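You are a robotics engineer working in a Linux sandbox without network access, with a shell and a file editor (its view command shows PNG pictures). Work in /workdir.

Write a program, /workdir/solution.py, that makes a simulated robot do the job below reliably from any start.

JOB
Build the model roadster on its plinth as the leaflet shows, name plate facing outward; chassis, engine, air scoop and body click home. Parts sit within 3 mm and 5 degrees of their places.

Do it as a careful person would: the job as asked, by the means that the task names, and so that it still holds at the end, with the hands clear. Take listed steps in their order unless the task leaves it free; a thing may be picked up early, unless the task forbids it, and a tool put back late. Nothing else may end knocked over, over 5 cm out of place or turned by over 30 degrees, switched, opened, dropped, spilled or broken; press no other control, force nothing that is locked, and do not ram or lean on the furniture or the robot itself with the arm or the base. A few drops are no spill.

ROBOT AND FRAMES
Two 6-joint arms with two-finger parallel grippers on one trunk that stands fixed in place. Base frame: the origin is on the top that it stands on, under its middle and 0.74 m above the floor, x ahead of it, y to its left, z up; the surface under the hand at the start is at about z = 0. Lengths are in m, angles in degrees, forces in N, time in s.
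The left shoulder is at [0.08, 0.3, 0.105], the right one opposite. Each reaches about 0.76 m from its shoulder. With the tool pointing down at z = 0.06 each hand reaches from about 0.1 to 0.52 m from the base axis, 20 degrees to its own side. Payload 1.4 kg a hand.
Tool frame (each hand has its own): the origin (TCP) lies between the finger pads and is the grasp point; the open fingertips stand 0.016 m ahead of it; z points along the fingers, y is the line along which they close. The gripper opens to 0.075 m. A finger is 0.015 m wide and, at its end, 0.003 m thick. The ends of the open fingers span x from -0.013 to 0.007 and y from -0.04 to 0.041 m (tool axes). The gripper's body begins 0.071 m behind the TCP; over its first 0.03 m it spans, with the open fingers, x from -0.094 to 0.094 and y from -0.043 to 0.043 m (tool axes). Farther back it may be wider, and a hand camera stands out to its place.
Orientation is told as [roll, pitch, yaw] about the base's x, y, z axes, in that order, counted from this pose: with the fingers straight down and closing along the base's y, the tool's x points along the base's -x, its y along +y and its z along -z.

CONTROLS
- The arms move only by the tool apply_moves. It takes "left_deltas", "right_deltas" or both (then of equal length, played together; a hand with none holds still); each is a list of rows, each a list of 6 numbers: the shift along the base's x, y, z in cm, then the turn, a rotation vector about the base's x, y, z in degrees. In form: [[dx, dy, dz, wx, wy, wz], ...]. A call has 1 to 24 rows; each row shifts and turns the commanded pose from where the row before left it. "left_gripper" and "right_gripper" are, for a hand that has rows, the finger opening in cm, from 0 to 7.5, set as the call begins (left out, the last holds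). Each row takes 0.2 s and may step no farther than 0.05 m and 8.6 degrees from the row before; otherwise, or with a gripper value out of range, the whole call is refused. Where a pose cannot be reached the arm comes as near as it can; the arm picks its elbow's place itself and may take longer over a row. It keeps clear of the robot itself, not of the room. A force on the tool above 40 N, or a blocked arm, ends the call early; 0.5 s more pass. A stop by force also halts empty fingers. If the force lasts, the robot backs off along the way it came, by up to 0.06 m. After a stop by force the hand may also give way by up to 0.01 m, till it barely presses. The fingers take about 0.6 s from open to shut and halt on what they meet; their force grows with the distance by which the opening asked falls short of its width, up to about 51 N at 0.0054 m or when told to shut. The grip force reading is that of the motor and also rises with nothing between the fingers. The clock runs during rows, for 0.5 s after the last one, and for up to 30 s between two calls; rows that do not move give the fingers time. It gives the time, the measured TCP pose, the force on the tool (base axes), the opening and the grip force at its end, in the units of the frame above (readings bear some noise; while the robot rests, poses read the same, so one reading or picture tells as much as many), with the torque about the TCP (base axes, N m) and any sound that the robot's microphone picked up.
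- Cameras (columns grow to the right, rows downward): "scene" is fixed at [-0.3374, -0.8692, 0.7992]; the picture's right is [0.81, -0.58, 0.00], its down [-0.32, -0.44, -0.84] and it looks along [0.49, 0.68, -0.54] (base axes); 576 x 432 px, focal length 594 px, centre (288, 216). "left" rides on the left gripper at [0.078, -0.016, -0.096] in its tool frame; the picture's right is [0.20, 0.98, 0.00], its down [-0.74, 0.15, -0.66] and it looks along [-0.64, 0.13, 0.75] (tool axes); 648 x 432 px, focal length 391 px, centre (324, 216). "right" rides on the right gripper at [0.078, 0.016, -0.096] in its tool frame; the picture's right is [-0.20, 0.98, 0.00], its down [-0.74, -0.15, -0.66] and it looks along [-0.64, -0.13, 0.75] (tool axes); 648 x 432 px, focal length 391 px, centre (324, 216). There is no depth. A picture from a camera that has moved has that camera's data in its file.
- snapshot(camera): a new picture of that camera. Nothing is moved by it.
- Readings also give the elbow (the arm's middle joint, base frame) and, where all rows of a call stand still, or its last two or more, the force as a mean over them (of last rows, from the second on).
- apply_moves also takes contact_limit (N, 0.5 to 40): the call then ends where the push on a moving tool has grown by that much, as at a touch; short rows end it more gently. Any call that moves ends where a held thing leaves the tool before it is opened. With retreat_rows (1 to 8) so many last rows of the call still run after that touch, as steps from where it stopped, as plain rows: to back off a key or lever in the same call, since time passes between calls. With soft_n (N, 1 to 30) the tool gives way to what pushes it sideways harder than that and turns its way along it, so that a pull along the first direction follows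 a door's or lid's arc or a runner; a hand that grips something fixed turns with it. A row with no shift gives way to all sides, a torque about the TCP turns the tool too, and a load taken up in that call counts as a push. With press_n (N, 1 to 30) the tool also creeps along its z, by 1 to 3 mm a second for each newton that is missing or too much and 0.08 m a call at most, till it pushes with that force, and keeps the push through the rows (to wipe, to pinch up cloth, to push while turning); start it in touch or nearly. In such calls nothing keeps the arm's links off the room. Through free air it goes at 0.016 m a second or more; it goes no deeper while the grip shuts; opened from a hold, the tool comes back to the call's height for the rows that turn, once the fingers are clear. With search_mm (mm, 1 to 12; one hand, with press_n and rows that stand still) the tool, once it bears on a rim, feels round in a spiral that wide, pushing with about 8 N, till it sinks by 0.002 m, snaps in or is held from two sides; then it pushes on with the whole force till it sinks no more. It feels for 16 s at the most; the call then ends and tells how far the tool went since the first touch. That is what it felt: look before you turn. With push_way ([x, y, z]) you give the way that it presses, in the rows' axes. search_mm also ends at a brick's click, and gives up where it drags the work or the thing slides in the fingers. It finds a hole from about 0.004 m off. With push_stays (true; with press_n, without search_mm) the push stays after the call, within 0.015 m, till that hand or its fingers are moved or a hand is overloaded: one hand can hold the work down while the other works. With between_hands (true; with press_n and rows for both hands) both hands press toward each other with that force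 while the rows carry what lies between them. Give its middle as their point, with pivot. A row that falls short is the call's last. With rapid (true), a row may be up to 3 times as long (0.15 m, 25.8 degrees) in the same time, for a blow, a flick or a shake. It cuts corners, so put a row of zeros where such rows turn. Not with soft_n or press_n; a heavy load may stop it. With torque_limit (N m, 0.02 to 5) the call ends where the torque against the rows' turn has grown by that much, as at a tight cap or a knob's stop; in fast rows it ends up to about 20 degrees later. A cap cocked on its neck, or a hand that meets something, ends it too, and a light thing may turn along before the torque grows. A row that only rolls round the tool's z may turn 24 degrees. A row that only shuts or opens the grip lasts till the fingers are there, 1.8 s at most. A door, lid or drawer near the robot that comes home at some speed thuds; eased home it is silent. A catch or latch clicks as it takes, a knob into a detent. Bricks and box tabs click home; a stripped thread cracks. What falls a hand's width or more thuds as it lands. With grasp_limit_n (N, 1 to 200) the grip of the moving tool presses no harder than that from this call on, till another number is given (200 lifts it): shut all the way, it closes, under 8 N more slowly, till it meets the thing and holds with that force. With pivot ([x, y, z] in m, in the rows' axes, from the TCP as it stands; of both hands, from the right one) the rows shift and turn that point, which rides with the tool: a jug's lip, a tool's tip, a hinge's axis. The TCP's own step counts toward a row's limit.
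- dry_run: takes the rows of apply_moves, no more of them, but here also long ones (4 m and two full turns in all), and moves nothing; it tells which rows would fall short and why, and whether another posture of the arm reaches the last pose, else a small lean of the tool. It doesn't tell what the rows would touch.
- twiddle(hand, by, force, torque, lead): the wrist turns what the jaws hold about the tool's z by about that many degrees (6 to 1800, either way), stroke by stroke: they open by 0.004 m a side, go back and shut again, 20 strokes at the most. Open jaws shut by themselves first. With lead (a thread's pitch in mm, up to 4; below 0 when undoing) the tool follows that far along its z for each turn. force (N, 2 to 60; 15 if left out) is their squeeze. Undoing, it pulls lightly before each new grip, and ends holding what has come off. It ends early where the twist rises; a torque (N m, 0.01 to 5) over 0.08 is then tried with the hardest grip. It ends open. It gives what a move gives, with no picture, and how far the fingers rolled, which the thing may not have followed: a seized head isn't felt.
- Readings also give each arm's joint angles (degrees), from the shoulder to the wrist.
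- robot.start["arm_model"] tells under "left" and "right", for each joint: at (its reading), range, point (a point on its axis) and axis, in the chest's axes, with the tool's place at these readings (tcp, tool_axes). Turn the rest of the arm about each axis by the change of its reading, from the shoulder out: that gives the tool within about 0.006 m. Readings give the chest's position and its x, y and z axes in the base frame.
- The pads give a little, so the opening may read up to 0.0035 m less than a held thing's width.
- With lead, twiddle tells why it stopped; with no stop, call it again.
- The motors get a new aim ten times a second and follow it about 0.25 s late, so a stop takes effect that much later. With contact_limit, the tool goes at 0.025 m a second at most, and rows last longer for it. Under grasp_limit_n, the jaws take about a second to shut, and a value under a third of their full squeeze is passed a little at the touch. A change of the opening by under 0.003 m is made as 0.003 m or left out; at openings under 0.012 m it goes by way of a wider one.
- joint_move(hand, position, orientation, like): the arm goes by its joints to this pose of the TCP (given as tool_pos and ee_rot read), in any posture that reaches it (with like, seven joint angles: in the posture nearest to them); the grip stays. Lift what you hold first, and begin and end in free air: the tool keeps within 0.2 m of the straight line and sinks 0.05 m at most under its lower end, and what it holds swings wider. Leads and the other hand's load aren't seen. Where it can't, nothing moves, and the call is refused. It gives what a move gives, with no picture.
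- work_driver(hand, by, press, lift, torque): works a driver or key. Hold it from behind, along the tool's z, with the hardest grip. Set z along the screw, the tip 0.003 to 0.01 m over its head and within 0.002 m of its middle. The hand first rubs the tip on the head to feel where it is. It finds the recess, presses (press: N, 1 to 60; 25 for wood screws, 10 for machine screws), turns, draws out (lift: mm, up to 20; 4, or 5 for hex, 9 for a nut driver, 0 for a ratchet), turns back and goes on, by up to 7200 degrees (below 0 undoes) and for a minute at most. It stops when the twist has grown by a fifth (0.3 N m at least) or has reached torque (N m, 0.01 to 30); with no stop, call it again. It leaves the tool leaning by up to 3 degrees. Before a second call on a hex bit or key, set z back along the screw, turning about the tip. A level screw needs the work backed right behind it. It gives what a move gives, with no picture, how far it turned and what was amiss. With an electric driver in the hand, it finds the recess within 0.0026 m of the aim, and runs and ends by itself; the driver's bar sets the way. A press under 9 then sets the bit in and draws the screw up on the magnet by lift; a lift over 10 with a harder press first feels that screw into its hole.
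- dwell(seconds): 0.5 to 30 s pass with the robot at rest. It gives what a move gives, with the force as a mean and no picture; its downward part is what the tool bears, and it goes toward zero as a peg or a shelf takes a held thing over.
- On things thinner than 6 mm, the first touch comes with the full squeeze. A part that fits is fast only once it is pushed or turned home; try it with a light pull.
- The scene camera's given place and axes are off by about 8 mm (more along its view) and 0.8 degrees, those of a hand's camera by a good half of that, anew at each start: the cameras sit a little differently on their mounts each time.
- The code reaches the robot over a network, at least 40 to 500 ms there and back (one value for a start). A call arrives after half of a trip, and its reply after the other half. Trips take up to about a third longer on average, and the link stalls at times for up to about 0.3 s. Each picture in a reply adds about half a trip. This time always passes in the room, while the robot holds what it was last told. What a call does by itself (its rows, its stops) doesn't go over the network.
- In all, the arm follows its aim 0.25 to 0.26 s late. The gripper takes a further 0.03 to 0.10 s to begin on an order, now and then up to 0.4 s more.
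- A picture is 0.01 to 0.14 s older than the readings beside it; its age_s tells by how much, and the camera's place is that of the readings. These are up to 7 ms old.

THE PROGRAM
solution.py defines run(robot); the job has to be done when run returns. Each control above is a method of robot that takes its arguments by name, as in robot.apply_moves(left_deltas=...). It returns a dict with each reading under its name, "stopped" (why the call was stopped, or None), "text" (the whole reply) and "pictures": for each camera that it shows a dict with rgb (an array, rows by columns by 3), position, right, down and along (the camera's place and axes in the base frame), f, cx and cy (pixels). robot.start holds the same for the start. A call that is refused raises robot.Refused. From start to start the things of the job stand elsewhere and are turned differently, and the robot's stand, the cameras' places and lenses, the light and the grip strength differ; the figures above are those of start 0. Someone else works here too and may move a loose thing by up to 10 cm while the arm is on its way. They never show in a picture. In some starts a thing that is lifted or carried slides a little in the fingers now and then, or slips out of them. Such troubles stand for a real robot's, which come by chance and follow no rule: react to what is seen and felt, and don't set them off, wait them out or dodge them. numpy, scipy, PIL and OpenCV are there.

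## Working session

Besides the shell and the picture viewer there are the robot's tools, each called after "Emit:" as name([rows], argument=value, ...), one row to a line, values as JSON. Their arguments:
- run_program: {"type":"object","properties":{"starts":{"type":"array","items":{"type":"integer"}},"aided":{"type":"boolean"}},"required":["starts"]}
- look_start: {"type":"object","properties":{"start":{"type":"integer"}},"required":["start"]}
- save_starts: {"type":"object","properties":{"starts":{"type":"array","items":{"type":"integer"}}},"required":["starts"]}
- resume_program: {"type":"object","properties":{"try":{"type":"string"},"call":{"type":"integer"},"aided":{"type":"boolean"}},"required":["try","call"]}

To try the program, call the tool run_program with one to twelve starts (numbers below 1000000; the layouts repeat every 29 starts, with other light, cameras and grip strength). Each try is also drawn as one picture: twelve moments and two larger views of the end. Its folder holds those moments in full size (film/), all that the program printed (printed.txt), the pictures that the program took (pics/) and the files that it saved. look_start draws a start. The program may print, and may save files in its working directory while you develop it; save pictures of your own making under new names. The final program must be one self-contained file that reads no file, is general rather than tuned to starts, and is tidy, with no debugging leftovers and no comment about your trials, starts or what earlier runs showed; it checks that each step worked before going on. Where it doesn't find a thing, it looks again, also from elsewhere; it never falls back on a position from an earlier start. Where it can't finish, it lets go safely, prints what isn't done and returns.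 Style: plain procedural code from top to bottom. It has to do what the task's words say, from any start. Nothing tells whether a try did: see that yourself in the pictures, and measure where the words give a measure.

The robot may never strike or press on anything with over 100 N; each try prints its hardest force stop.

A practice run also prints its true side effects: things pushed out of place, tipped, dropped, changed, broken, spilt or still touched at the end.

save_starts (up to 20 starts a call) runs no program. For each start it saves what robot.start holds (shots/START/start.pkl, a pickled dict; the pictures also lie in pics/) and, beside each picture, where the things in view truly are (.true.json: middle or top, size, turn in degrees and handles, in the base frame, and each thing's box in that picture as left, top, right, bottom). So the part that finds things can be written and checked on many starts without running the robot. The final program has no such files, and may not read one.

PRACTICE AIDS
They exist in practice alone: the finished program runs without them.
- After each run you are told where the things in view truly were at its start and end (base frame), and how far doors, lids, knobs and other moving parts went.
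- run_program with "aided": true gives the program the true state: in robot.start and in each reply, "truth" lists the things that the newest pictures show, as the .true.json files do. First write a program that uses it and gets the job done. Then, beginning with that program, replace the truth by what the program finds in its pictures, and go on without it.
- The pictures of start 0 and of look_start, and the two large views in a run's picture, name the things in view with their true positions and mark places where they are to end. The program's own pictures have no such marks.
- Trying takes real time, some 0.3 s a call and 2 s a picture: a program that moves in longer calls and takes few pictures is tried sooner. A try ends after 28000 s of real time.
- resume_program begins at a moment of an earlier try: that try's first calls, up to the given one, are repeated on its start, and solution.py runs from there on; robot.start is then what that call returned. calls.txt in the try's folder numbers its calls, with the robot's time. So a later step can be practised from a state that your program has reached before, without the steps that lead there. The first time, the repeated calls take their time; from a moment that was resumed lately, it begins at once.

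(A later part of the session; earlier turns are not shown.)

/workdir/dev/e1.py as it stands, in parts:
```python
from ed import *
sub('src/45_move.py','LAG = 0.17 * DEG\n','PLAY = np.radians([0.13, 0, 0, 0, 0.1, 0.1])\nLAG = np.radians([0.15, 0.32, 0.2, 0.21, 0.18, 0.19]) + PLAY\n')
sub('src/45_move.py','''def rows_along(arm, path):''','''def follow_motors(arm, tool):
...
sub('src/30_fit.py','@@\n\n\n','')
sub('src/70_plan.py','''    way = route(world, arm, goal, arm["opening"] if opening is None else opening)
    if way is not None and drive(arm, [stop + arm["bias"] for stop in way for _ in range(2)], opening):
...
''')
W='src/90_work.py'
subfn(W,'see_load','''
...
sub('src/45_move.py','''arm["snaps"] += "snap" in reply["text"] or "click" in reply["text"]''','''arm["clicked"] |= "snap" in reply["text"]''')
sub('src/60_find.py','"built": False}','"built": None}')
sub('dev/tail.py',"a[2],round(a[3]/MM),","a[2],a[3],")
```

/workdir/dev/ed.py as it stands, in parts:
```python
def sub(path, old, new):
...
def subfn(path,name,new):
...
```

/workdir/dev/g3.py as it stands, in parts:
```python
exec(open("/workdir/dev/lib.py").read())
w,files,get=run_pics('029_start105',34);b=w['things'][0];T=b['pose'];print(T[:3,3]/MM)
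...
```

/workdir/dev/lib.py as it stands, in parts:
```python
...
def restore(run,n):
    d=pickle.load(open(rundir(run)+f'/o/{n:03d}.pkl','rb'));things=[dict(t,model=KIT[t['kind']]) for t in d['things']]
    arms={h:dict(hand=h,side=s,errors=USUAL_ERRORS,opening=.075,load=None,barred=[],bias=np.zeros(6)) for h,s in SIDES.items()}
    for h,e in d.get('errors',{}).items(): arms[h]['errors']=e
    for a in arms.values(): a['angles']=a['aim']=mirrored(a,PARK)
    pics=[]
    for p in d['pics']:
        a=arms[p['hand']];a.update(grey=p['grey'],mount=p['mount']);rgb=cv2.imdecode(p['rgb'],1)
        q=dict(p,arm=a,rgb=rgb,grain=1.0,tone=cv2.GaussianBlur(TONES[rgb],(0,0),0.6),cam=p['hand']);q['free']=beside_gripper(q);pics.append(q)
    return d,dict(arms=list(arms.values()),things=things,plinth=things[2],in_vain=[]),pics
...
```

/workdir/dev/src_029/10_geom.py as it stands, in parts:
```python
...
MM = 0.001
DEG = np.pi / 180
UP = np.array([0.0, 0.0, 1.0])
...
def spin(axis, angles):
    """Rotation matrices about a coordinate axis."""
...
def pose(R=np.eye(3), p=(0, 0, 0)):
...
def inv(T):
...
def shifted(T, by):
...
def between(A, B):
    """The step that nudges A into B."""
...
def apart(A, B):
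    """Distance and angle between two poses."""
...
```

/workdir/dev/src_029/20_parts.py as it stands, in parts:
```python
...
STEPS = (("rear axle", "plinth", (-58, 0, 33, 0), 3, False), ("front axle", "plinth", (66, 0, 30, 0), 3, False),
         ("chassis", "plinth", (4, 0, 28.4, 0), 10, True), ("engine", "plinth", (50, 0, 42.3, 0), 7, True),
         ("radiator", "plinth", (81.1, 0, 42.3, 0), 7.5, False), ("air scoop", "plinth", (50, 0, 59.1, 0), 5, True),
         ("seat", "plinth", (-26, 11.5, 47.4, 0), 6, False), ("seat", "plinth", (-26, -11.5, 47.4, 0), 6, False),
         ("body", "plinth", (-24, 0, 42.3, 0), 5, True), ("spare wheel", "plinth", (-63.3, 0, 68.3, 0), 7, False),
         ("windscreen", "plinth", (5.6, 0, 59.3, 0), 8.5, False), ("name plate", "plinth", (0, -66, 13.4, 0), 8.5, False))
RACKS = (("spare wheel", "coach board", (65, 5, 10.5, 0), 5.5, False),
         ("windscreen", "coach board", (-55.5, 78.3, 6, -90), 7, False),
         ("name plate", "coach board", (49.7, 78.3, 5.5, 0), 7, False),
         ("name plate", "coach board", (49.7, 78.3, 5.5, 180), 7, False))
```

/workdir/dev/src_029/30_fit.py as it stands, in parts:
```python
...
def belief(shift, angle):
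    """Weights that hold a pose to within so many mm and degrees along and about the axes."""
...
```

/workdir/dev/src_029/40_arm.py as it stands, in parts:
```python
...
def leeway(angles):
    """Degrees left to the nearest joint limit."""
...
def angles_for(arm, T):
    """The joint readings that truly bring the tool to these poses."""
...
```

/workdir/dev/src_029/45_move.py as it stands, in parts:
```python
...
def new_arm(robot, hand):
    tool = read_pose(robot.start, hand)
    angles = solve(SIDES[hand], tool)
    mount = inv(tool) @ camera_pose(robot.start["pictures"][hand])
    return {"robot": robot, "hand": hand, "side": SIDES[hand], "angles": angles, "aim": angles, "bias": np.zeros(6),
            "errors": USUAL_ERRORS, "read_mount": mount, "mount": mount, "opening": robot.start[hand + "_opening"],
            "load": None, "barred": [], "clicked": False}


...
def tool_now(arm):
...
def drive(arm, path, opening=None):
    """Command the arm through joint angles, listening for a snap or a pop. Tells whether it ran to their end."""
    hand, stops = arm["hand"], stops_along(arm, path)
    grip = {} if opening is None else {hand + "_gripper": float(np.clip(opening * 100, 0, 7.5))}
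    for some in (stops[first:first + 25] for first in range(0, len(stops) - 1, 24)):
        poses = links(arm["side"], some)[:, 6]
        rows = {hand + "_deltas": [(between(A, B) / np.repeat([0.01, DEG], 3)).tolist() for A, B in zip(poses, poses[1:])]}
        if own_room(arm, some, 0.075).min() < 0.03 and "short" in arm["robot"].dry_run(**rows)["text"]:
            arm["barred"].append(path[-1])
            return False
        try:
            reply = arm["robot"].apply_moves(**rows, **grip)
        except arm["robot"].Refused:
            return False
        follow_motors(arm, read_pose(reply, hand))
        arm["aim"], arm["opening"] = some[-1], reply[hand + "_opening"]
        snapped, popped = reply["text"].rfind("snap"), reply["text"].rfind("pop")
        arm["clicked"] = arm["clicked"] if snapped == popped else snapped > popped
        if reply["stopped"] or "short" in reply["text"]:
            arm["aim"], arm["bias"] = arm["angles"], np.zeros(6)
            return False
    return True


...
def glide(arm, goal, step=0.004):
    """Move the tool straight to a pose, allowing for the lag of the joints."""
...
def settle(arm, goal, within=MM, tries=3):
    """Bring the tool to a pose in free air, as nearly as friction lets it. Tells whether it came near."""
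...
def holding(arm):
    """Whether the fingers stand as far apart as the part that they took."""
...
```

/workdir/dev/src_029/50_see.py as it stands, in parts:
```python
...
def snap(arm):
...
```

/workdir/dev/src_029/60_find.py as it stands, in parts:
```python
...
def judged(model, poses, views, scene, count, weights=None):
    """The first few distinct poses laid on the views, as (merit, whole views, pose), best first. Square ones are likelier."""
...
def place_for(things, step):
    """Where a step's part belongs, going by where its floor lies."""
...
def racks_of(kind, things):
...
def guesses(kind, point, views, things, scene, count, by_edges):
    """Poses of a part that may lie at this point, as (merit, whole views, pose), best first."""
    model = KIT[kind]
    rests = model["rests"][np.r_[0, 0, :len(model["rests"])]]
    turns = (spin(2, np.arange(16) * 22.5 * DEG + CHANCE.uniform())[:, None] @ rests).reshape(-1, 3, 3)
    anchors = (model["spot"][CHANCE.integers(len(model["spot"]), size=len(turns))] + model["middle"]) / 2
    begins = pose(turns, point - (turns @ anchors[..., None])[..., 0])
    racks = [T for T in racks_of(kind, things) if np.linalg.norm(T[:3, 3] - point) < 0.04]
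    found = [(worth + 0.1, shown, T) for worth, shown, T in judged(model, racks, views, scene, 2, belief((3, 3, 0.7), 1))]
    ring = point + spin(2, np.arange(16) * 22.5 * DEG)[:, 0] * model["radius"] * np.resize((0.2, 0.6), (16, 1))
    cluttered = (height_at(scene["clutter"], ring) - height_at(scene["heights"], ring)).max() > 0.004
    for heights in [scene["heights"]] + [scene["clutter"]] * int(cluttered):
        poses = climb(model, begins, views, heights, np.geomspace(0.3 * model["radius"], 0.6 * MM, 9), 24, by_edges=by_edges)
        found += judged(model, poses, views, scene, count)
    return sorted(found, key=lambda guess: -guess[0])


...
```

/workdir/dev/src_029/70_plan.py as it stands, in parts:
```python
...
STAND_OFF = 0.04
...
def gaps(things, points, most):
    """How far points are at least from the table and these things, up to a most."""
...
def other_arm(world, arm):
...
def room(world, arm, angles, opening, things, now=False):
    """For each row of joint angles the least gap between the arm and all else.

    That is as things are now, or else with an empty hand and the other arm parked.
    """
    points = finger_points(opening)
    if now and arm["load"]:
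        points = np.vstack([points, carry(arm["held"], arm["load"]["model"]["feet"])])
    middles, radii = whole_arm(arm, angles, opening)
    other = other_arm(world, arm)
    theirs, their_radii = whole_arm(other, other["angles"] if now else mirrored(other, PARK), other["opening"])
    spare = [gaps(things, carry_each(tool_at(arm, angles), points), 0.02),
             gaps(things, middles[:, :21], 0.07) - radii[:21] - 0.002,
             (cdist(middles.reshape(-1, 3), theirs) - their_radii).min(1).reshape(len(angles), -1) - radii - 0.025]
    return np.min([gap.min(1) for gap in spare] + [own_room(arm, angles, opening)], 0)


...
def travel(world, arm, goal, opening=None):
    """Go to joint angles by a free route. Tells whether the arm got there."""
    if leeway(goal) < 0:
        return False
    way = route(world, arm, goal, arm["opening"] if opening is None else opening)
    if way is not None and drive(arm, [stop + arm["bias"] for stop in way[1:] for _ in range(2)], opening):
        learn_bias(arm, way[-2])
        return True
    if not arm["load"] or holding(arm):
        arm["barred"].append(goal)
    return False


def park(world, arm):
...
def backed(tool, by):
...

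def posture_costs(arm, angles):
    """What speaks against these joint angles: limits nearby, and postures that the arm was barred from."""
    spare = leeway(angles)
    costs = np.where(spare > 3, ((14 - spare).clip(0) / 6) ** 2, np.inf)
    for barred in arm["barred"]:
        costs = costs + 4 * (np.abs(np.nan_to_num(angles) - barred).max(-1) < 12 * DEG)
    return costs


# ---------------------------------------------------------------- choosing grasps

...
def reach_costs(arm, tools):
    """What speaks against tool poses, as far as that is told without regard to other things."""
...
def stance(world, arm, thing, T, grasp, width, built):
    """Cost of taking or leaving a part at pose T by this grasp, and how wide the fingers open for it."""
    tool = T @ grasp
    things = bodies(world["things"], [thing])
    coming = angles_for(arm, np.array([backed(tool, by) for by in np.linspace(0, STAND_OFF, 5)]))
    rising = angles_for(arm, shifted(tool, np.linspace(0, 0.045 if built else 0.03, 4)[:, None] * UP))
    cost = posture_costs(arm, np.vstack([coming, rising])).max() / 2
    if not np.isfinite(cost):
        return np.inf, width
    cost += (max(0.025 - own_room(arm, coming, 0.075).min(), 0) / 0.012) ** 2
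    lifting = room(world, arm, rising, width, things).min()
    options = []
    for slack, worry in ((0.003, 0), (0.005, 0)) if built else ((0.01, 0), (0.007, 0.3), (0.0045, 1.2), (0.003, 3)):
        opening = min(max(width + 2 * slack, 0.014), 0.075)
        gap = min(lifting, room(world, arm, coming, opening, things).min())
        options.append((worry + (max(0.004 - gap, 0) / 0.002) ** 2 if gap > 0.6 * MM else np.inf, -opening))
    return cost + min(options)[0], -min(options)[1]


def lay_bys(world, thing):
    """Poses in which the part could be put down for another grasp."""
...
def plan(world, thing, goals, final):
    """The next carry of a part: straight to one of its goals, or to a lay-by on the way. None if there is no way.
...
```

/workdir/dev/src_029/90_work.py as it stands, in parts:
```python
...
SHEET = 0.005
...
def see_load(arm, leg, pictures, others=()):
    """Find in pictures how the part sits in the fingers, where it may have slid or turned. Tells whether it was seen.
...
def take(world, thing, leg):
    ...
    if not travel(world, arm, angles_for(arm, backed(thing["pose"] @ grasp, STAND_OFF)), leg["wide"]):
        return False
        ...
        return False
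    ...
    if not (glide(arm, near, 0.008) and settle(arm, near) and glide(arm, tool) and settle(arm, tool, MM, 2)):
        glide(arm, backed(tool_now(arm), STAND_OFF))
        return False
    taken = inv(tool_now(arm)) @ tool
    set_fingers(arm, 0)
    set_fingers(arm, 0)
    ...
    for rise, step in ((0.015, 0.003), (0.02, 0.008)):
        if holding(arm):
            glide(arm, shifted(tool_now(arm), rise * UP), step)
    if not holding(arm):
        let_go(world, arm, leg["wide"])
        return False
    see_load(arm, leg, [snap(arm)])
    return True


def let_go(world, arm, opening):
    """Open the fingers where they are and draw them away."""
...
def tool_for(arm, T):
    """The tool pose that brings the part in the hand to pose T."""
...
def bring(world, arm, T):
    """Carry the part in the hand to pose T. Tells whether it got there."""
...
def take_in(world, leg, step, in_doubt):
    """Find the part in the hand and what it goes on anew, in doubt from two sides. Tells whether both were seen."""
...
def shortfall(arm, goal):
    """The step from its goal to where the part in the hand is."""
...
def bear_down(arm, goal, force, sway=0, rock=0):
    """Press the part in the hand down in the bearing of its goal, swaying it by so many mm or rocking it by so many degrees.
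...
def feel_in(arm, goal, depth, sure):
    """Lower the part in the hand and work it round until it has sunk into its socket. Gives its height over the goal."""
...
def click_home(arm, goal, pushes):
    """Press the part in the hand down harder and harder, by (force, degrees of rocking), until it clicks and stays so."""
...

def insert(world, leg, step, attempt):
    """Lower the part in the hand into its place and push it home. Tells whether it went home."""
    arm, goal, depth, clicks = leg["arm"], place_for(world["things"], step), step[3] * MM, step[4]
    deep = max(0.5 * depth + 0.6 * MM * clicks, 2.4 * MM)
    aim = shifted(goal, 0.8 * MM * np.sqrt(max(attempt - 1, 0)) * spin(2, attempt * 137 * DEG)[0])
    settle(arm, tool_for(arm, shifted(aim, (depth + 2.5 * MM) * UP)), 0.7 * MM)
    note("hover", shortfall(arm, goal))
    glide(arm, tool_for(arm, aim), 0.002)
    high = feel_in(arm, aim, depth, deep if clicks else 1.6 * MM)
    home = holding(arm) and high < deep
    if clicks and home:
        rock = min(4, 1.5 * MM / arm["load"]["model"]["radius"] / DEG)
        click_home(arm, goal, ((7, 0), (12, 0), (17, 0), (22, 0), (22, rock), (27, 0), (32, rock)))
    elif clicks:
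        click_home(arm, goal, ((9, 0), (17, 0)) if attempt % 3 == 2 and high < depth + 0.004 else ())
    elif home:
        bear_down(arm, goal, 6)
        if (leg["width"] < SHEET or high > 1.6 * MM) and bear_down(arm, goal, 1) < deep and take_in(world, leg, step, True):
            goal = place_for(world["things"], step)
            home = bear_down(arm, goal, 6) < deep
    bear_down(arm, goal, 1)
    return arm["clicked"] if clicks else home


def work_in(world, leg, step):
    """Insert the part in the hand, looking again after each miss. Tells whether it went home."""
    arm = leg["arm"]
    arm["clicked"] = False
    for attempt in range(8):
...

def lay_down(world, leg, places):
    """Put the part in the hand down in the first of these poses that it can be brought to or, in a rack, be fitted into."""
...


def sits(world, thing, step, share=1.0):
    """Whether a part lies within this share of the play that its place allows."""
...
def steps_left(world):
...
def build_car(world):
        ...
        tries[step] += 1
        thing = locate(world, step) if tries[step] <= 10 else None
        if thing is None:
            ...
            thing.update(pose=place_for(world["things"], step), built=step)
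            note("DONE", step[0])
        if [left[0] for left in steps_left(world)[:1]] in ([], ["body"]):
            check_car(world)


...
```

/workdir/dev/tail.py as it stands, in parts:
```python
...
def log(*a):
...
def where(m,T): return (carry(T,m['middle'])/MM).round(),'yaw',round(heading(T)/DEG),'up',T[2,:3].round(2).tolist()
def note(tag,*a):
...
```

```bash
cd /workdir/runs/029_start104; awk '/PLAN air scoop left final width 22/,/DONE air/' log.txt | cut -c1-130 | head -90; for s in 112 99; do echo $s; awk '/PLAN air scoop right final width 22/,/DONE air/' ../029_start$s/log.txt | cut -c1-130; done
```

```text
[296 160s] PLAN air scoop left final width 22 tilt 30 60
[300 161s]   refit air scoop #49 0.65 [-0.8 -0.6 -0.2  0.  -0.   0.4]
[308 161s]   gripped 21.0 of 22.2 [-1.6  0.5  1.5 -0.1 -0.2 -0. ]
[311 162s]   load #50 0.7 [-0.2 -0.   0.1  0.  -2.4 -0. ]
[313 162s]   load #51 0.8 [-0.5  0.   0.   0.  -8.7 -0. ]
[313 163s]   refit plinth #52 0.67 [-2.  -0.3 -1.9  0.2  0.2 -1. ]
[315 164s]   load #53 0.82 [ 0.3 -0.  -0.  -0.1 -0.7  0.1]
[315 164s]   refit plinth #54 0.66 [ 0.6 -0.6  0.2 -0.1 -0.1  0.3]
[317 164s]   hover [-0.3 -0.1  7.8 -0.1 -0.  -0. ]
[319 165s]   down 3 0 [ 1.1 -3.2  6.6 -0.3 -0.2  0. ] 21.0
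[320 165s]   down 3 5 [ 0.2  1.2  6.9  0.3 -0.2  0.2] 21.0
[321 165s]   down 2 7 [-3.2  4.5  2.8  1.3  0.7  0.1] 21.0
[322 165s]   down 1 0 [-3.5  5.3  2.2  0.3  0.1 -0.3] 21.0
[326 165s]   load #55 0.8 [-0.9 -0.   0.  -0.   3.5  0.1]
[326 166s]   refit plinth #56 0.66 [ 0.5  0.2  0.   0.1 -0.   0.4]
[329 167s]   refit plinth #57 0.63 [ 1.3 -0.9  2.8  0.  -0.3  0.4]
[329 169s]   load2 #58 0.59 [ 0.3  0.1 -0.4 -0.1 -1.3 -0.1]
[331 169s]   hover [-0.3 -0.5  7.9 -0.   0.1 -0. ]
[333 169s]   down 3 0 [ 1.1 -1.1  7.6 -0.4  0.1  0.2] 21.0
[334 169s]   down 3 5 [-2.   4.   3.1  1.3  0.3  0. ] 21.0
[336 169s]   down 7 0 [-0.3  5.3  1.7  1.1 -0.5  0.1] 21.0
[338 169s]   down 1 0 [ 0.5  4.2  2.9 -0.   0.1 -0.2] 21.0
[341 170s]   load #59 0.84 [ 0.2  0.   0.1  0.  -1.  -0. ]
[341 170s]   refit plinth #60 0.65 [-1.1 -1.1  0.1  0.  -0.  -0.2]
[343 171s]   refit plinth #61 0.64 [ 2.8 -0.   2.3 -0.  -0.3  0.6]
[343 173s]   load2 #62 0.59 [ 0.9  0.2 -0.9  0.1 -1.1 -0.3]
[344 173s]   hover [-0.3  0.4  7.2 -0.2  0.  -0.1]
[346 173s]   down 3 0 [ 0.5  1.   2.6  0.4 -0.   0.2] 21.0
[347 173s]   down 7 0 [ 1.3  2.8  1.   0.7 -0.2  0.3] 21.0
[349 173s]   down 12 0 [ 2.4  4.3 -1.7  1.1 -0.   0.7] 21.0
[351 173s]   down 17 0 [ 2.8  5.4 -3.1  1.1  0.2  0.8] 21.0
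[353 174s]   down 1 0 [ 1.9  2.3  2.2 -0.7  0.1 -0.1] 21.0
[356 174s]   load #63 0.81 [-0.3  0.   0.  -0.1  2.   0.1]
[356 175s]   refit plinth #64 0.67 [-0.4 -0.1  0.2 -0.1  0.1 -0. ]
[358 176s]   refit plinth #65 0.64 [ 2.4  0.9  2.1  0.1 -0.3  0.8]
[358 178s]   load2 #66 0.59 [-0.4  0.1  0.6 -0.  -0.2 -0.2]
[361 178s]   hover [ 0.7 -1.1  7.5  0.1 -0.1 -0.1]
[363 178s]   down 3 0 [ 0.5  0.4  6.7  0.3 -0.   0.5] 21.0
[364 178s]   down 3 5 [-2.5  1.7  2.3  1.   0.6  0.2] 21.0
[366 178s]   down 7 0 [-0.6  2.1  0.6  0.7 -0.2  0.3] 21.0
[368 178s]   down 12 0 [-0.4  2.8 -1.2  1.  -0.1  0.3] 21.0
[370 178s]   down 17 0 [ 0.7  4.4 -3.4  1.3 -0.3  0.7] 21.0
[372 178s]   down 22 0 [ 0.7  6.6 -6.3  1.6  0.2  0.7] 21.0
[374 178s]   down 1 0 [ 0.6  1.7  2.  -1.4  0.1 -0.3] 21.0
[377 178s]   load #67 0.85 [ 0.3 -0.2  0.  -0.  -1.9  0.1]
[377 179s]   refit plinth #68 0.67 [ 1.3  0.6  0.1  0.1 -0.1  0.1]
[379 180s]   refit plinth #69 0.65 [ 1.7 -0.3  2.3  0.1 -0.1  0.6]
[379 182s]   load2 #70 0.62 [ 0.5 -0.  -0.6 -0.  -0.  -0.1]
[380 182s]   hover [-1.3 -0.4  8.2 -0.4 -0.1  0.1]
[382 182s]   down 3 0 [ 0.1  0.1  1.9  0.2 -0.1  0.1] 21.0
[383 182s]   down 7 0 [-0.2  1.3  0.6  0.6 -0.4  0.2] 21.0
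[385 182s]   down 12 0 [ 0.3  2.5 -2.2  1.1 -0.   0.4] 21.0
[387 182s]   down 17 0 [ 1.   4.  -3.5  1.2 -0.2  0.6] 21.0
[389 182s]   down 22 0 [ 1.4  5.9 -6.3  1.2  0.   0.8] 21.0
[391 182s]   down 1 0 [ 0.1  0.3  1.8 -1.5 -0.  -0.6] 21.0
[394 182s]   load #71 0.85 [-0.  -0.   0.  -0.1  0.3  0.1]
[394 183s]   refit plinth #72 0.66 [-0.4 -0.1 -0.4 -0.   0.  -0.1]
[396 184s]   refit plinth #73 0.63 [ 2.5 -0.8  2.8 -0.1 -0.3  0.6]
[396 187s]   load2 #74 0.6 [ 0.6 -0.1 -0.8 -0.1  0.1 -0.1]
[397 187s]   hover [ 1.8  0.9  7.8  0.1 -0.2 -0.1]
[399 187s]   down 3 0 [ 0.7 -0.1  2.4  0.1 -0.   0.2] 21.0
[400 187s]   down 7 0 [ 2.8  2.   1.1  0.5 -0.3  0.3] 21.0
[402 187s]   down 12 0 [ 3.   3.6 -1.7  1.2 -0.1  0.5] 21.0
[404 187s]   down 17 0 [ 4.5  5.1 -3.2  1.  -0.3  0.6] 21.0
[406 187s]   down 1 0 [ 2.7  0.9  2.2 -1.3  0.1 -0.2] 21.0
[409 187s]   load #75 0.83 [-0.1  0.   0.  -0.   0.   0.1]
[409 188s]   refit plinth #76 0.66 [-0.4 -0.2  0.2 -0.1  0.   0.1]
[411 189s]   refit plinth #77 0.63 [ 3.  -0.2  2.6 -0.  -0.3  0.5]
[411 192s]   load2 #78 0.62 [-0.  -0.  -0.   0.   0.4  0. ]
[413 192s]   hover [-0.7 -2.2  7.8  0.1 -0.1 -0.2]
[415 192s]   down 3 0 [ 0.6 -1.4  7.2 -0.1  0.2  0.2] 21.0
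[417 192s]   down 3 5 [-2.5  1.5  1.9  1.   0.5  0.3] 21.0
[419 192s]   down 7 0 [-1.7  1.1  0.7  0.8 -0.3  0.4] 21.0
[421 192s]   down 12 0 [-0.4  3.2 -2.4  1.1 -0.1  0.6] 21.0
[423 192s]   down 17 0 [ 0.   4.6 -3.7  1.1 -0.1  0.7] 21.0
[425 192s]   down 22 0 [ 0.3  6.1 -6.3  1.2  0.   0.8] 21.0
[427 192s]   down 1 0 [-1.   0.9  2.  -1.7  0.  -0.3] 21.0
[431 192s]   load #79 0.85 [ 0.1 -0.2  0.   0.  -0.6  0.1]
[431 193s]   refit plinth #80 0.67 [ 1.3  0.7 -0.   0.  -0.   0.2]
[433 194s]   refit plinth #81 0.65 [ 1.9 -0.4  2.7  0.1 -0.3  0.5]
[433 197s]   load2 #82 0.58 [-0.2 -0.1  0.2  0.   0.2  0.1]
[435 197s]   hover [-1.   1.9  6.7  0.   0.1  0. ]
[437 197s]   down 3 0 [ 1.  -0.5  2.4  0.   0.1  0.1] 21.0
[438 197s]   down 7 0 [ 1.1  2.1  1.3  0.3 -0.2  0.1] 21.0
[440 197s]   down 12 0 [ 1.3  3.6 -1.1  0.8  0.   0.2] 21.0
[442 197s]   down 17 0 [ 2.4  4.9 -3.2  1.   0.1  0.4] 21.0
[444 197s]   down 1 0 [ 2.   1.2  2.3 -1.3  0.2 -0.4] 21.0
[450 198s]   load #83 0.67 [ 0.9 -0.1  0.   0.  -0.1  0.1]
[451 198s]    !! ['the left forearm leant on something, up to 5 N'] None
[454 198s]    !! ['the left forearm leant on something, up to 6 N'] None
112
[283 132s] PLAN air scoop right final width 22 tilt 30 60
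[287 132s]   refit air scoop #51 0.6 [ 0.   0.3  0.  -0.1 -0.  -0. ]
[293 132s]   gripped 21.1 of 22.2 [ 0.6  0.2  1.2 -0.1  0.1  0.1]
[296 133s]   load #52 0.77 [ 1.1 -0.1 -0.   0.1 -0.5 -0.1]
[300 134s]   load #53 0.68 [-0.7 -0.3 -0.  -0.   1.1 -0.1]
[300 135s]   refit plinth #54 0.67 [-0.1 -0.   0.3 -0.  -0.3  0.1]
[302 136s]   load #55 0.74 [ 0.2 -0.  -0.   0.1 -0.8 -0.1]
[302 137s]   refit plinth #56 0.67 [ 0.2 -0.4  0.6  0.1  0.1  0.6]
[303 137s]   hover [ 0.3 -0.   8.1  0.1  0.2 -0.1]
[305 137s]   down 3 0 [ 1.   0.5  4.8  0.1 -0.1  0.1] 21.1
[306 137s]   down 3 5 [-0.6 -0.2  1.  -0.3  0.6  0. ] 21.1
[307 137s]   down 7 0 [-0.9 -1.  -0.4 -0.4  0.2  0.1] 21.1
[308 137s]   down 12 0 [-1.9 -1.8 -2.4 -0.5  0.2  0.1] 21.1
[309 137s]    !! ['heard: snap'] None
[309 137s]   down 17 0 [-2.6 -2.3 -4.4 -0.7  0.3  0.2] 21.1
[310 137s]   down 9.350000000000001 0 [-1.1 -1.6 -2.9 -0.4 -0.2  0.1] 21.1
[311 137s]   down 3.4000000000000004 0 [-0.9 -0.2 -1.1  0.2 -0.4  0.1] 21.1
[312 137s]   down 1 0 [-1.   0.4 -0.3  0.2 -0.3  0.1] 21.1
[316 137s] DONE air scoop
99
[305 149s] PLAN air scoop right final width 22 tilt 30 59
[309 150s]   refit air scoop #55 0.65 [-2.7  0.6 -0.1 -0.1 -0.1 -2. ]
[315 150s]   gripped 21.0 of 22.2 [ 0.6 -0.6  1.7  0.1  0.1  0. ]
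[318 150s]   load #56 0.75 [ 0.7  0.   0.   0.  -0.2 -0.1]
[322 150s]   load #57 0.76 [-0.3 -0.1  0.  -0.   0.9  0.1]
[322 151s]   refit plinth #58 0.71 [-1.5  0.5 -1.2 -0.   0.1  0.3]
[324 151s]   load #59 0.78 [-0.   0.1  0.  -0.   0.5  0.1]
[324 152s]   refit plinth #60 0.69 [ 1.4 -0.8  0.   0.  -0.2  0.2]
[327 152s]   hover [ 0.   0.5  7.7  0.1  0.  -0.1]
[329 152s]   down 3 0 [-1.1  0.6  1.9  0.3  0.3  0.4] 21.0
[330 152s]   down 7 0 [-2.5  0.7  1.1 -0.   0.4  0.4] 21.0
[331 152s]    !! ['heard: snap'] None
[331 152s]   down 12 0 [-5.3 -0.2 -1.9 -0.5  0.7  0.3] 21.0
[332 152s]   down 1 0 [-2.7  1.9  1.1  0.6 -0.2  0.2] 21.0
[336 152s] DONE air scoop
```

```bash
cd /workdir/dev; cat > /tmp/e.py <<'EOF'
from ed import *
subfn('src/70_plan.py','posture_costs','''
def posture_costs(arm, angles):
    """What speaks against these joint angles: limits nearby, little reach left, and postures that have failed."""
    spare, angles = leeway(angles), np.nan_to_num(angles)
    reach_left = 0.516 * (1 - np.cos((angles[..., 2] + np.arctan2(0.245, 0.06)) / 2))
    costs = np.where(spare > 3, ((14 - spare).clip(0) / 6) ** 2 + ((0.03 - reach_left).clip(0) / 0.014) ** 4, np.inf)
    for failed, cost in arm["failures"]:
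        costs = costs + cost * (np.abs(angles - failed).max(-1) < 12 * DEG)
    return costs
''')
sub('src/70_plan.py','arm["barred"].append(goal)','arm["failures"].append((goal, 4))')
sub('src/70_plan.py','gaps(things, middles[:, :21], 0.07) - radii[:21] - 0.002,','gaps(things, middles[:, :21], 0.08) - radii[:21] - np.repeat([0.002, 0.008], [10, 11]),')
sub('src/45_move.py','"barred": []','"failures": []')
sub('src/45_move.py','arm["barred"].append(path[-1])','arm["failures"].append((path[-1], 4))')
sub('src/45_move.py','''        if reply["stopped"] or "short"''','''        if "leant" in reply["text"]:
            arm["failures"].append((arm["angles"], 4))
        if reply["stopped"] or "short"''')
sub('dev/lib.py','barred=[]','failures=[]')
sub('dev/tail.py','>280','>400')
sub('src/60_find.py','''    racks = [T for T in racks_of(kind, things) if np.linalg.norm(T[:3, 3] - point) < 0.04]
    found = [(worth + 0.1, shown, T) for worth, shown, T in judged(model, racks, views, scene, 2, belief((3, 3, 0.7), 1))]
''','''    sockets = racks_of(kind, things) + [place_for(things, step) for step in STEPS if step[0] == kind and step[4]]
    sockets = [T for T in sockets if np.linalg.norm(T[:3, 3] - point) < 0.04]
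    found = [(worth + 0.1, shown, T) for worth, shown, T in judged(model, sockets, views, scene, 2, belief((3, 3, 0.7), 1))]
''')
sub('src/90_work.py','''        glide(arm, backed(tool_now(arm), STAND_OFF))
        return False
    taken = inv(tool_now(arm)) @ tool
''','''        arm["failures"].append((angles_for(arm, tool), 2))
        glide(arm, backed(tool_now(arm), STAND_OFF))
        return False
    miss = between(tool, tool_now(arm))[:3]
    if miss[2] > MM and np.linalg.norm(miss) > 2 * MM:  # a finger rests on something, which it would drag along
        settle(arm, shifted(tool, miss[2] * UP), MM, 2)
    taken = inv(tool_now(arm)) @ tool
''')
sub('src/90_work.py','''    if not holding(arm):
        let_go(world, arm, leg["wide"])
''','''    if not holding(arm):
        arm["failures"].append((angles_for(arm, tool), 1.5))
        let_go(world, arm, leg["wide"])
''')
subfn('src/90_work.py','insert','''
def insert(world, leg, step, attempt):
    """Lower the part in the hand into its place and push it home. Tells whether it went home.

    A part that had to be stood up by a steeply slanted hand is only set in; its click waits for an upright grasp.
    """
    arm, goal, depth = leg["arm"], place_for(world["things"], step), step[3] * MM
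    clicks = step[4] and (leg["origin"][2, 2] > 0.9 or tool_now(arm)[2, 2] < -np.cos(35 * DEG))
    deep = max(0.5 * depth + 0.6 * MM * step[4], 2.4 * MM)
    aim = shifted(goal, 0.8 * MM * np.sqrt(max(attempt - 1, 0)) * spin(2, attempt * 137 * DEG)[0])
    settle(arm, tool_for(arm, shifted(aim, (depth + 2.5 * MM) * UP)), 0.7 * MM)
    note("hover", shortfall(arm, goal))
    glide(arm, tool_for(arm, aim), 0.002)
    high = feel_in(arm, aim, depth, deep if step[4] else 1.6 * MM)
    home = holding(arm) and high < deep
    if clicks and home:
        rock = min(4, 1.5 * MM / arm["load"]["model"]["radius"] / DEG)
        click_home(arm, goal, ((7, 0), (12, 0), (17, 0), (22, 0), (22, rock), (27, 0), (32, rock)))
    elif clicks:
        click_home(arm, goal, ((9, 0), (17, 0)) if attempt % 3 == 2 and high < depth + 0.004 else ())
    elif home:
        bear_down(arm, goal, 6)
        if (leg["width"] < SHEET or high > 1.6 * MM) and bear_down(arm, goal, 1) < deep and take_in(world, leg, step, True):
            goal = place_for(world["things"], step)
            home = bear_down(arm, goal, 6) < deep
    bear_down(arm, goal, 1)
    return arm["clicked"] or home and not clicks
''')
subfn('src/90_work.py','lay_down','''
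def ways_out(world, leg, places):
    """These poses and then, for as long as the part is still in the hand, lay-bys that it can be put down at."""
    yield from places
    arm, grasp = leg["arm"], inv(leg["arm"]["held"])
    spots = lay_bys(world, arm["load"])
    costs = reach_costs(arm, spots @ grasp)
    for k in np.argsort(costs)[:20]:
        if holding(arm) and costs[k] + stance(world, arm, arm["load"], spots[k], grasp, leg["width"], False)[0] < np.inf:
            yield spots[k]


def lay_down(world, leg, places):
    """Put the part in the hand down in the first of these poses that it can be brought to or, in a rack, be fitted into."""
    arm, thing = leg["arm"], leg["arm"]["load"]
    for T in ways_out(world, leg, places):
        racks = [rack for rack in RACKS if rack[0] == thing["kind"] and sits(world, dict(thing, pose=T), rack, 3)]
        if not bring(world, arm, shifted(T, 0.025 * UP)):
            continue
        if not racks:
            see_load(arm, leg, [snap(arm)])
            settle(arm, tool_for(arm, shifted(T, 0.01 * UP)))
            glide(arm, tool_for(arm, shifted(T, -0.0015 * UP)), 0.003)
        if not racks or work_in(world, leg, racks[0]):
            break
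    park(world, other_arm(world, arm))
    let_go(world, arm, leg["wide"])
''')
sub('src/90_work.py','''        if holding(arm):
            glide(arm, shifted(tool_now(arm), (stops''','''        if holding(arm):
            arm["failures"].append((arm["angles"], 2))
            glide(arm, shifted(tool_now(arm), (stops''')
sub('src/90_work.py','tries[step] <= 10','tries[step] <= 16')
sub('src/90_work.py','''            note("DONE", step[0])
''','''            note("DONE", step[0])
            for arm in world["arms"]:
                arm["failures"] = []
''')
EOF
PYTHONPATH=. python /tmp/e.py; grep -n barred ../src/* lib.py; sed -n 1,80p ../src/10_geom.py
```

```text
import cv2
import numpy as np
from scipy.linalg import block_diag
from scipy.sparse.csgraph import dijkstra
from scipy.spatial import ConvexHull
from scipy.spatial.distance import cdist
from scipy.spatial.transform import Rotation

MM = 0.001
DEG = np.pi / 180
UP = np.array([0.0, 0.0, 1.0])

# Paints against the table's grey, in logarithms: a run of (red/green, green/blue), its spread, a range of lightness.
PAINTS = {"table": ([(0, 0)], 0.015, (-0.9, 0.4)),
          "wood": ([(0.2, 0.28), (0.26, 0.44)], 0.025, (-0.6, 0.35)),
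          "slate": ([(-0.01, -0.07), (-0.012, -0.095)], 0.015, (-1.4, -0.05)),
          "paper": ([(0.048, 0.032)], 0.015, (0, 0.6)),
          "red": ([(0.35, 0.02), (0.75, 0.13), (0.95, 0.27)], 0.05, (-1.8, -0.35)),
          "orange": ([(0.4, 0.15), (0.68, 0.45), (0.85, 0.95)], 0.06, (-1.2, 0.1)),
          "brown": ([(0.33, 0.2), (0.47, 0.42), (0.56, 0.7)], 0.045, (-1.7, -0.35)),
          "gold": ([(0.3, 0.7), (0.42, 1.1), (0.45, 1.5)], 0.06, (-0.8, 0.5)),
          "teal": ([(-0.15, 0), (-0.6, -0.03), (-1.5, -0.08)], 0.06, (-1.4, 0)),
          "black": ([(0.02, 0), (0.15, 0.12)], 0.05, (-2.7, -1.15)),
          "cream": ([(0.06, 0.09), (0.08, 0.14), (0.16, 0.24)], 0.025, (-0.7, 0.8)),
          "chrome": ([(0.02, 0.015), (0.12, 0.13)], 0.03, (-0.9, 0.9)),
          "grille": ([(0.02, 0), (0.2, 0.3)], 0.07, (-2.2, -0.2)),
          "dark": ([(0, 0), (0.6, 0.3)], 0.3, (-2.8, -1.4)),
          "any": ([(0, 0)], 9, (-3, 1))}


# ---------------------------------------------------------------- poses

def unit(v):
    v = np.asarray(v, float)
    return v / np.maximum(np.linalg.norm(v, axis=-1, keepdims=True), 1e-12)


def turn(vector):
    """Rotation matrix of a rotation vector."""
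    return cv2.Rodrigues(np.asarray(vector, float))[0]


def turn_of(R):
    """Rotation vector of a rotation matrix."""
    return cv2.Rodrigues(np.ascontiguousarray(R))[0].ravel()


def spin(axis, angles):
    """Rotation matrices about a coordinate axis."""
    i, j = (axis + 1) % 3, (axis + 2) % 3
    R = np.zeros(np.shape(angles) + (3, 3))
    R[..., axis, axis] = 1
    R[..., i, i] = R[..., j, j] = np.cos(angles)
    R[..., j, i] = np.sin(angles)
    R[..., i, j] = -R[..., j, i]
    return R


def pose(R=np.eye(3), p=(0, 0, 0)):
    T = np.zeros(np.broadcast_shapes(np.shape(R)[:-2], np.shape(p)[:-1]) + (4, 4))
    T[..., :3, :3], T[..., :3, 3], T[..., 3, 3] = R, p, 1
    return T


def inv(T):
    return np.linalg.inv(T)


def carry(T, points):
    return np.asarray(points) @ T[:3, :3].T + T[:3, 3]


def carry_each(poses, points):
    """Points carried by each of many poses."""
    moved = np.asarray(points) @ poses[..., :3, :3].swapaxes(-1, -2)
    return moved + (poses[..., :3, 3] if np.ndim(points) == 1 else poses[..., None, :3, 3])


def shifted(T, by):
    return pose(T[..., :3, :3], T[..., :3, 3] + by)
```

```bash
cd /workdir/dev; cat > p9.py <<'EOF'
from lib import *
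import re,time
for rd in sys.argv[1:]:
    last=None;out=[]
    for l in open(f'/workdir/runs/{rd}/log.txt'):
        m=re.search(r'\] inspect .*? #(\d+)',l)
        if m: last=int(m.group(1))
        if 'PLAN' in l and last:
            d,w,pics=restore(rd,last);step=steps_left(w)[0]
            if step[0]!=d['kind']: continue
            th=min([t for t in w['things'] if t['kind']==d['kind'] and not t['built']],key=lambda t:apart(t['pose'],d['T0'])[0]);th['pose']=d['T']
            t0=time.time();leg=plan(w,th,place_for(w['things'],step)@th['model']['alike'],True)
            tl=lambda T:int(np.arccos(np.clip(-(T@leg['grasp'])[2,2],-1,1))/DEG)
            new='none' if leg is None else f"{leg['arm']['hand'][0]}{'' if leg['final'] else '~'}{round(leg['width']/MM)} {tl(th['pose'])}/{tl(leg['target'])}"
            m=re.search(r'(left|right) (final|\(.lay).*width (\d+) tilt (\d+) (\d+)',l)
            old='none' if not m else f"{m.group(1)[0]}{'' if m.group(2)=='final' else '~'}{m.group(3)} {m.group(4)}/{m.group(5)}"
            if new.split()[0]!=old.split()[0] or ('~' not in new and new!=old): out.append(f"{d['kind'][:5]}#{last}: {old} -> {new} ({time.time()-t0:.0f}s)")
    print(rd,'; '.join(out),flush=True)
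EOF
cd /workdir/runs; A=$(ls -d 029* 027*); cd ../dev; (python p9.py $(echo "$A" | sed -n '1~2p') > /tmp/p9a.txt 2>&1 &) ; timeout 570 python p9.py $(echo "$A" | sed -n '2~2p') > /tmp/p9b.txt 2>&1; cat /tmp/p9a.txt /tmp/p9b.txt
```

```text
027_start45 
027_start49 
027_start53 
027_start56 winds#109: r4 22/22 -> r4 29/30 (1s)
027_start65 seat#49: l~20 15/14 -> r~10 52/37 (18s)
029_start101 spare#121: r30 29/30 -> r30 37/37 (25s); name #145: r4 37/37 -> r4 45/44 (1s)
029_start104 seat#110: r~20 0/0 -> r~10 52/37 (45s)
029_start112 front#10: l6 0/14 -> l6 7/16 (1s)
027_start48 
027_start52 
027_start55 spare#104: r30 14/14 -> r30 22/22 (8s)
027_start57 
027_start80 spare#108: r30 29/29 -> r~30 0/0 (19s); winds#117: r48 9/21 -> r48 16/29 (1s)
029_start102 
029_start105 
029_start87 
029_start89 seat#85: l7 22/22 -> r7 22/22 (2s); winds#128: l4 15/14 -> l4 22/22 (1s)
029_start93 
029_start99 seat#74: l7 29/29 -> l7 37/37 (2s)
```

```bash
cd /workdir/dev; grep -n "PLAN body" -A14 ../runs/029_start105/log.txt | cut -c1-150 | head -36; cat > p10.py <<'EOF'
from lib import *
import lib
def left(arm,T): a=angles_for(arm,T);return round(516*(1-np.cos((a[2]+np.arctan2(.245,.06))/2)),1)
new=lib.posture_costs
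def old(arm,angles):
    spare=leeway(angles);return np.where(spare > 3, ((14 - spare).clip(0) / 6) ** 2, np.inf)
for rd,n in [('029_start105',int(sys.argv[1])),('027_start56',109),('029_start101',121),('029_start101',145),('027_start55',104),('027_start80',108),('029_start89',128),('029_start99',74)]:
  for f in (old,new):
    lib.posture_costs=f
    d,w,pics=restore(rd,n);step=steps_left(w)[0]
    th=min([t for t in w['things'] if t['kind']==d['kind'] and not t['built']],key=lambda t:apart(t['pose'],d['T0'])[0]);th['pose']=d['T']
    leg=plan(w,th,place_for(w['things'],step)@th['model']['alike'],True)
    tl=lambda T:int(np.arccos(np.clip(-(T@leg['grasp'])[2,2],-1,1))/DEG)
    a=leg['arm'];g=leg['grasp']
    print(rd,d['kind'],f.__name__[:3],a['hand'],leg['final'],tl(th['pose']),tl(leg['target']),'src',left(a,th['pose']@g),left(a,backed(th['pose']@g,.04)),'goal',left(a,leg['target']@g),left(a,shifted(leg['target']@g,.045*UP)),(angles_for(a,leg['target']@g)/DEG).round())
EOF
n=$(grep "inspect body" ../runs/029_start105/log.txt | head -1 | sed 's/.*#\([0-9]*\).*/\1/'); python p10.py $n
```

```text
220:[626 328s] PLAN body right final width 58 tilt 22 22
221-[630 329s]   refit body #121 0.7 [-0.1  0.8 -0.  -0.3  0.2 -0.1]
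222-[639 329s]   gripped 57.2 of 57.6 [-0.2 -0.3 -1.3 -0.2  0.1 -0.5]
223-[642 330s]   load #122 0.63 [-0.9 -0.2 -0.3  0.  -0.3 -0.1]
224-[646 331s]   load #123 0.69 [ 0.3  0.  -0.4  0.1  0.2 -0. ]
225-[646 332s]   refit plinth #124 0.64 [ 0.5 -0.9 -0.3  0.1  0.   0.2]
226-[651 334s]   load #125 0.7 [ 1.2  0.   3.5 -0.1  0.8  0.1]
227-[693 363s] survey [('chass', 398, 345), ('coach', 352, -211), ('plint', 355, 87), ('leafl', 613, 43), ('body', 285, -236), ('name ', 440, -242), (
228-[696 365s]   refit plinth #126 0.58 [ 1.  -0.8  0.2 -0.4 -0.2 -0.1]
229-[696 365s]   check #127 [0.6, 0.44, 0.59, 0.57, 0.47, 0.55] [-0.5 -0.5 -0.6 -0.6  2.8 -0.5]
230-[698 366s]   refit plinth #128 0.61 [-0.3  0.7  0.3  0.1  0.1 -0. ]
231-[698 366s]   check #129 [0.77, 0.62, 0.76, 0.76, 0.76, 0.76] [ 0.3 -0.5  0.1 -0.5 -0.2 -0.3]
232-[700 368s]   refit plinth #130 0.6 [ 0.5 -0.2  0.3 -0.5  0.  -0.1]
233-[700 368s]   check #131 [0.69, 0.55, 0.53, 0.69, 0.7, 0.69] [-0.6  0.3  1.  -0.1 -0.6  1.9]
234-[711 372s] inspect body #132 [ 283. -236.   23.] yaw -83 up [0.0, 0.0, 1.0] [(1.34, 0), (0.78, 179), (0.54, 179), (0.53, 179)] 2.9
235:[711 373s] PLAN body right final width 58 tilt 22 22
236-[715 373s]   refit body #133 0.69 [ 0.3  1.1 -0.1 -0.4  0.1 -0.1]
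237-[722 374s]   gripped 57.2 of 57.6 [ 0.9  1.3 -0.3 -0.3 -0.1  0. ]
238-[725 375s]   load #134 0.66 [-0.1 -0.1 -0.3 -0.3 -0.2 -0.2]
239-[728 376s]   load #135 0.7 [ 0.2 -0.  -0.2 -0.1  0.2  0. ]
240-[774 399s] survey [('chass', 397, 344), ('coach', 352, -211), ('plint', 355, 86), ('leafl', 613, 43), ('body', 286, -237), ('name ', 440, -242), (
241-[777 400s]   refit plinth #136 0.57 [ 1.6  0.2 -0.4  0.1  0.  -0.1]
242-[777 401s]   check #137 [0.61, 0.44, 0.59, 0.6, 0.46, 0.45] [-0.7 -0.2 -0.1 -1.2  2.6 -0.6]
243-[779 402s]   refit plinth #138 0.61 [-0.6  0.1  0.3  0.1  0.  -0.1]
244-[779 402s]   check #139 [0.76, 0.71, 0.75, 0.76, 0.75, 0.75] [ 0.2 -0.4  0.1 -0.7 -0.7 -0.4]
245-[781 403s]   refit plinth #140 0.6 [ 0.5 -0.5 -0.3 -0.5  0.  -0.3]
246-[781 403s]   check #141 [0.7, 0.54, 0.53, 0.7, 0.7, 0.7] [-0.9  0.5  1.4  0.1 -0.7  2.2]
247-[785 405s]   refit plinth #142 0.55 [-1.9  0.  -0.5  0.6 -0.   0.1]
248-[785 406s]   check #143 [0.68, 0.56, 0.56, 0.68, 0.53, 0.54] [-0.  -0.1  0.2 -0.1 -0.2  1.5]
249-[793 410s] inspect body #144 [ 285. -236.   24.] yaw -83 up [0.0, 0.0, 1.0] [(1.24, 0), (0.78, 179), (0.76, 179), (0.76, 179)] 2.7
250:[793 410s] PLAN body right final width 58 tilt 22 22
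251-[797 411s]   refit body #145 0.71 [-0.2  0.4 -0.3 -0.4  0.   0.1]
252-[806 411s]   gripped 57.2 of 57.6 [ 0.9  1.1  0.2 -0.2 -0.   0.1]
253-[809 412s]   load #146 0.67 [-0.  -0.1 -0.2 -0.2 -0.4  0.1]
254-[815 413s]   load #147 0.68 [ 0.1 -0.  -0.2 -0.1  0.3  0.1]
255-[857 437s] survey [('chass', 397, 344), ('coach', 352, -211), ('plint', 355, 86), ('leafl', 613, 43), ('body', 288, -236), ('name ', 439, -243), (
029_start105 body old right True 22 22 src 247.9 221.8 goal 32.7 12.1 [ 51.  45. -35. -30. -12. -34.]
029_start105 body pos right True 22 22 src 245.4 218.7 goal 40.8 19.7 [ 52.  42. -30. -32. -13. -35.]
027_start56 windscreen old right True 22 22 src 74.7 62.9 goal 36.5 13.5 [ 66.  40. -33. -22. -21. -54.]
027_start56 windscreen pos right True 29 30 src 87.1 76.2 goal 52.5 29.3 [ 68.  35. -24. -29. -29. -55.]
029_start101 spare wheel old right True 29 30 src 242.6 225.8 goal 30.5 9.3 [ 51.  45. -37. -34.  -7. -16.]
029_start101 spare wheel pos right True 37 37 src 258.4 241.6 goal 50.4 29.4 [ 54.  40. -25. -44. -19. -30.]
029_start101 name plate old right True 37 37 src 128.9 108.8 goal 21.5 5.1 [ 65.  55. -43. -29. -30. -56.]
029_start101 name plate pos right True 45 44 src 124.7 103.9 goal 39.7 24.0 [ 67.  50. -31. -40. -37. -55.]
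027_start55 spare wheel old right True 14 14 src 208.0 183.8 goal 29.3 7.2 [ 52.  43. -37. -22.  -5.  -9.]
027_start55 spare wheel pos right True 22 22 src 202.8 177.9 goal 56.0 32.9 [ 53.  34. -22. -35. -12. -24.]
027_start80 spare wheel old right True 29 29 src 263.2 248.0 goal 26.4 5.7 [ 52.  46. -39. -36.   7.  15.]
027_start80 spare wheel pos right False 0 0 src 176.6 155.7 goal 193.9 170.5 [ 58.  12.  27. -38.  -0. -29.]
029_start89 windscreen old left True 15 14 src 18.9 11.3 goal 185.2 152.4 [-47.  -2.  24. -38.  -7. -16.]
029_start89 windscreen pos left True 22 22 src 48.5 44.8 goal 210.3 175.7 [-46.  -9.  31. -46. -10. -17.]
029_start99 seat old left True 29 29 src 21.6 15.0 goal 126.4 100.2 [-37.  18.   6. -41. -26. -57.]
029_start99 seat pos left True 37 37 src 36.5 31.1 goal 143.6 117.3 [-34.  15.  11. -47. -33. -58.]
```

```bash
cd /workdir/runs/029_start105; ls; sed -n '643,652p' calls.txt | cut -c1-330
```

```text
calls.txt
end.jpg
film
film.png
log.txt
o
pics
printed.txt
solution.py
643 1362.7 s apply_moves
644 1363.7 s apply_moves
645 1364.7 s apply_moves
646 1364.9 s snapshot
647 1367.9 s apply_moves
648 1368.9 s apply_moves
649 1370.1 s apply_moves
650 1375.8 s apply_moves
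651 1375.9 s snapshot
652 1378.3 s apply_moves
```

```bash
cd /workdir/dev; cat > /tmp/q.py <<'EOF'
exec(open("/workdir/dev/lib.py").read())
for a_,b_ in ((123,124),(135,135),(147,147)):
    d,w,pics=restore('029_start105',a_);arm=pics[0]['arm'];held=inv(d['tool'])@d['T']
    print('angles',(pics[0]['angles']/DEG).round(1))
    d2,w2,_=restore('029_start105',b_)
    if d2['tag']=='refit': w2['things'][2]['pose']=d2['T']
    step=steps_left(w2)[0]
    for h in (46,30,11):
        a=angles_for(arm,place_for(w2['things'],step)@pose(p=(-.004,0,h*MM))@inv(held));print(h,(a/DEG).round(1),round(516*(1-np.cos((a[2]+np.arctan2(.245,.06))/2)),1))
EOF
python /tmp/q.py; sed -n '640,650p' ../runs/029_start105/calls.txt; grep -n "^\[6[45]" ../runs/029_start105/log.txt | cut -c1-120
```

```text
angles [ 50.4  51.2 -55.9 -14.7 -11.8 -33.2]
46 [ 50.7  49.2 -52.6 -17.4 -12.  -33.3] 10.9
30 [ 50.7  47.3 -45.4 -22.7 -12.  -33.4] 18.6
11 [ 50.8  46.1 -38.9 -28.  -12.1 -33.4] 27.1
angles [  9.   -7.   36.8 -32.   21.4  87. ]
46 [ 50.9  54.1 -62.7 -11.3 -13.3 -33.9] 3.6
30 [ 50.9  50.5 -52.  -18.3 -13.3 -34. ] 11.5
11 [ 50.9  48.6 -44.1 -24.3 -13.3 -34. ] 20.2
angles [  8.9  -6.3  36.8 -32.6  20.9  86.9]
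46 [ 51.   50.5 -55.6 -15.3 -13.1 -33.8] 8.3
30 [ 51.   48.2 -47.6 -21.  -13.1 -33.8] 16.1
11 [ 51.   46.8 -40.7 -26.5 -13.1 -33.9] 24.7
640 1354.9 s apply_moves
641 1356.2 s apply_moves
642 1356.3 s snapshot
643 1362.7 s apply_moves
644 1363.7 s apply_moves
645 1364.7 s apply_moves
646 1364.9 s snapshot
647 1367.9 s apply_moves
648 1368.9 s apply_moves
649 1370.1 s apply_moves
650 1375.8 s apply_moves
13:[65 61s]   down 3 0 [ 1.1 -1.1 -0.7 -0.2 -0.1  0.1] 4.6
223:[642 330s]   load #122 0.63 [-0.9 -0.2 -0.3  0.  -0.3 -0.1]
224:[646 331s]   load #123 0.69 [ 0.3  0.  -0.4  0.1  0.2 -0. ]
225:[646 332s]   refit plinth #124 0.64 [ 0.5 -0.9 -0.3  0.1  0.   0.2]
226:[651 334s]   load #125 0.7 [ 1.2  0.   3.5 -0.1  0.8  0.1]
```

```bash
cd /workdir/dev; cat > /tmp/e.py <<'EOF'
from ed import *
sub('src/70_plan.py','((0.03 - reach_left).clip(0) / 0.014) ** 4','((0.035 - reach_left).clip(0) / 0.015) ** 4')
sub('src/70_plan.py','''    rising = angles_for(arm, shifted(tool, np.linspace(0, 0.045 if built else 0.03, 4)[:, None] * UP))
''','''    rise = 0.046 if built and thing["kind"] in ("seat", "body") else 0.03
    rising = angles_for(arm, shifted(tool, np.linspace(0, rise, 4)[:, None] * UP))
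''')
EOF
PYTHONPATH=. python /tmp/e.py; python p10.py 120 | grep pos; cd ..; ./mk.sh; cp -r src dev/src_030
```

```text
029_start105 body pos right True 22 22 src 245.4 218.7 goal 40.8 19.7 [ 52.  42. -30. -32. -13. -35.]
027_start56 windscreen pos right True 22 22 src 74.7 62.9 goal 36.5 13.5 [ 66.  40. -33. -22. -21. -54.]
029_start101 spare wheel pos right False 0 0 src 174.7 153.9 goal 107.2 88.4 [ 46.  32.  -1. -27.   2. -23.]
029_start101 name plate pos right True 45 44 src 124.7 103.9 goal 39.7 24.0 [ 67.  50. -31. -40. -37. -55.]
027_start55 spare wheel pos right True 22 22 src 202.8 177.9 goal 56.0 32.9 [ 53.  34. -22. -35. -12. -24.]
027_start80 spare wheel pos right False 0 0 src 176.6 155.7 goal 193.9 170.5 [ 58.  12.  27. -38.  -0. -29.]
029_start89 windscreen pos right True 15 15 src 138.1 119.5 goal 53.5 29.8 [ 61.  34. -24. -18.  14.  52.]
029_start99 seat pos left True 37 37 src 36.5 31.1 goal 143.6 117.3 [-34.  15.  11. -47. -33. -58.]
```

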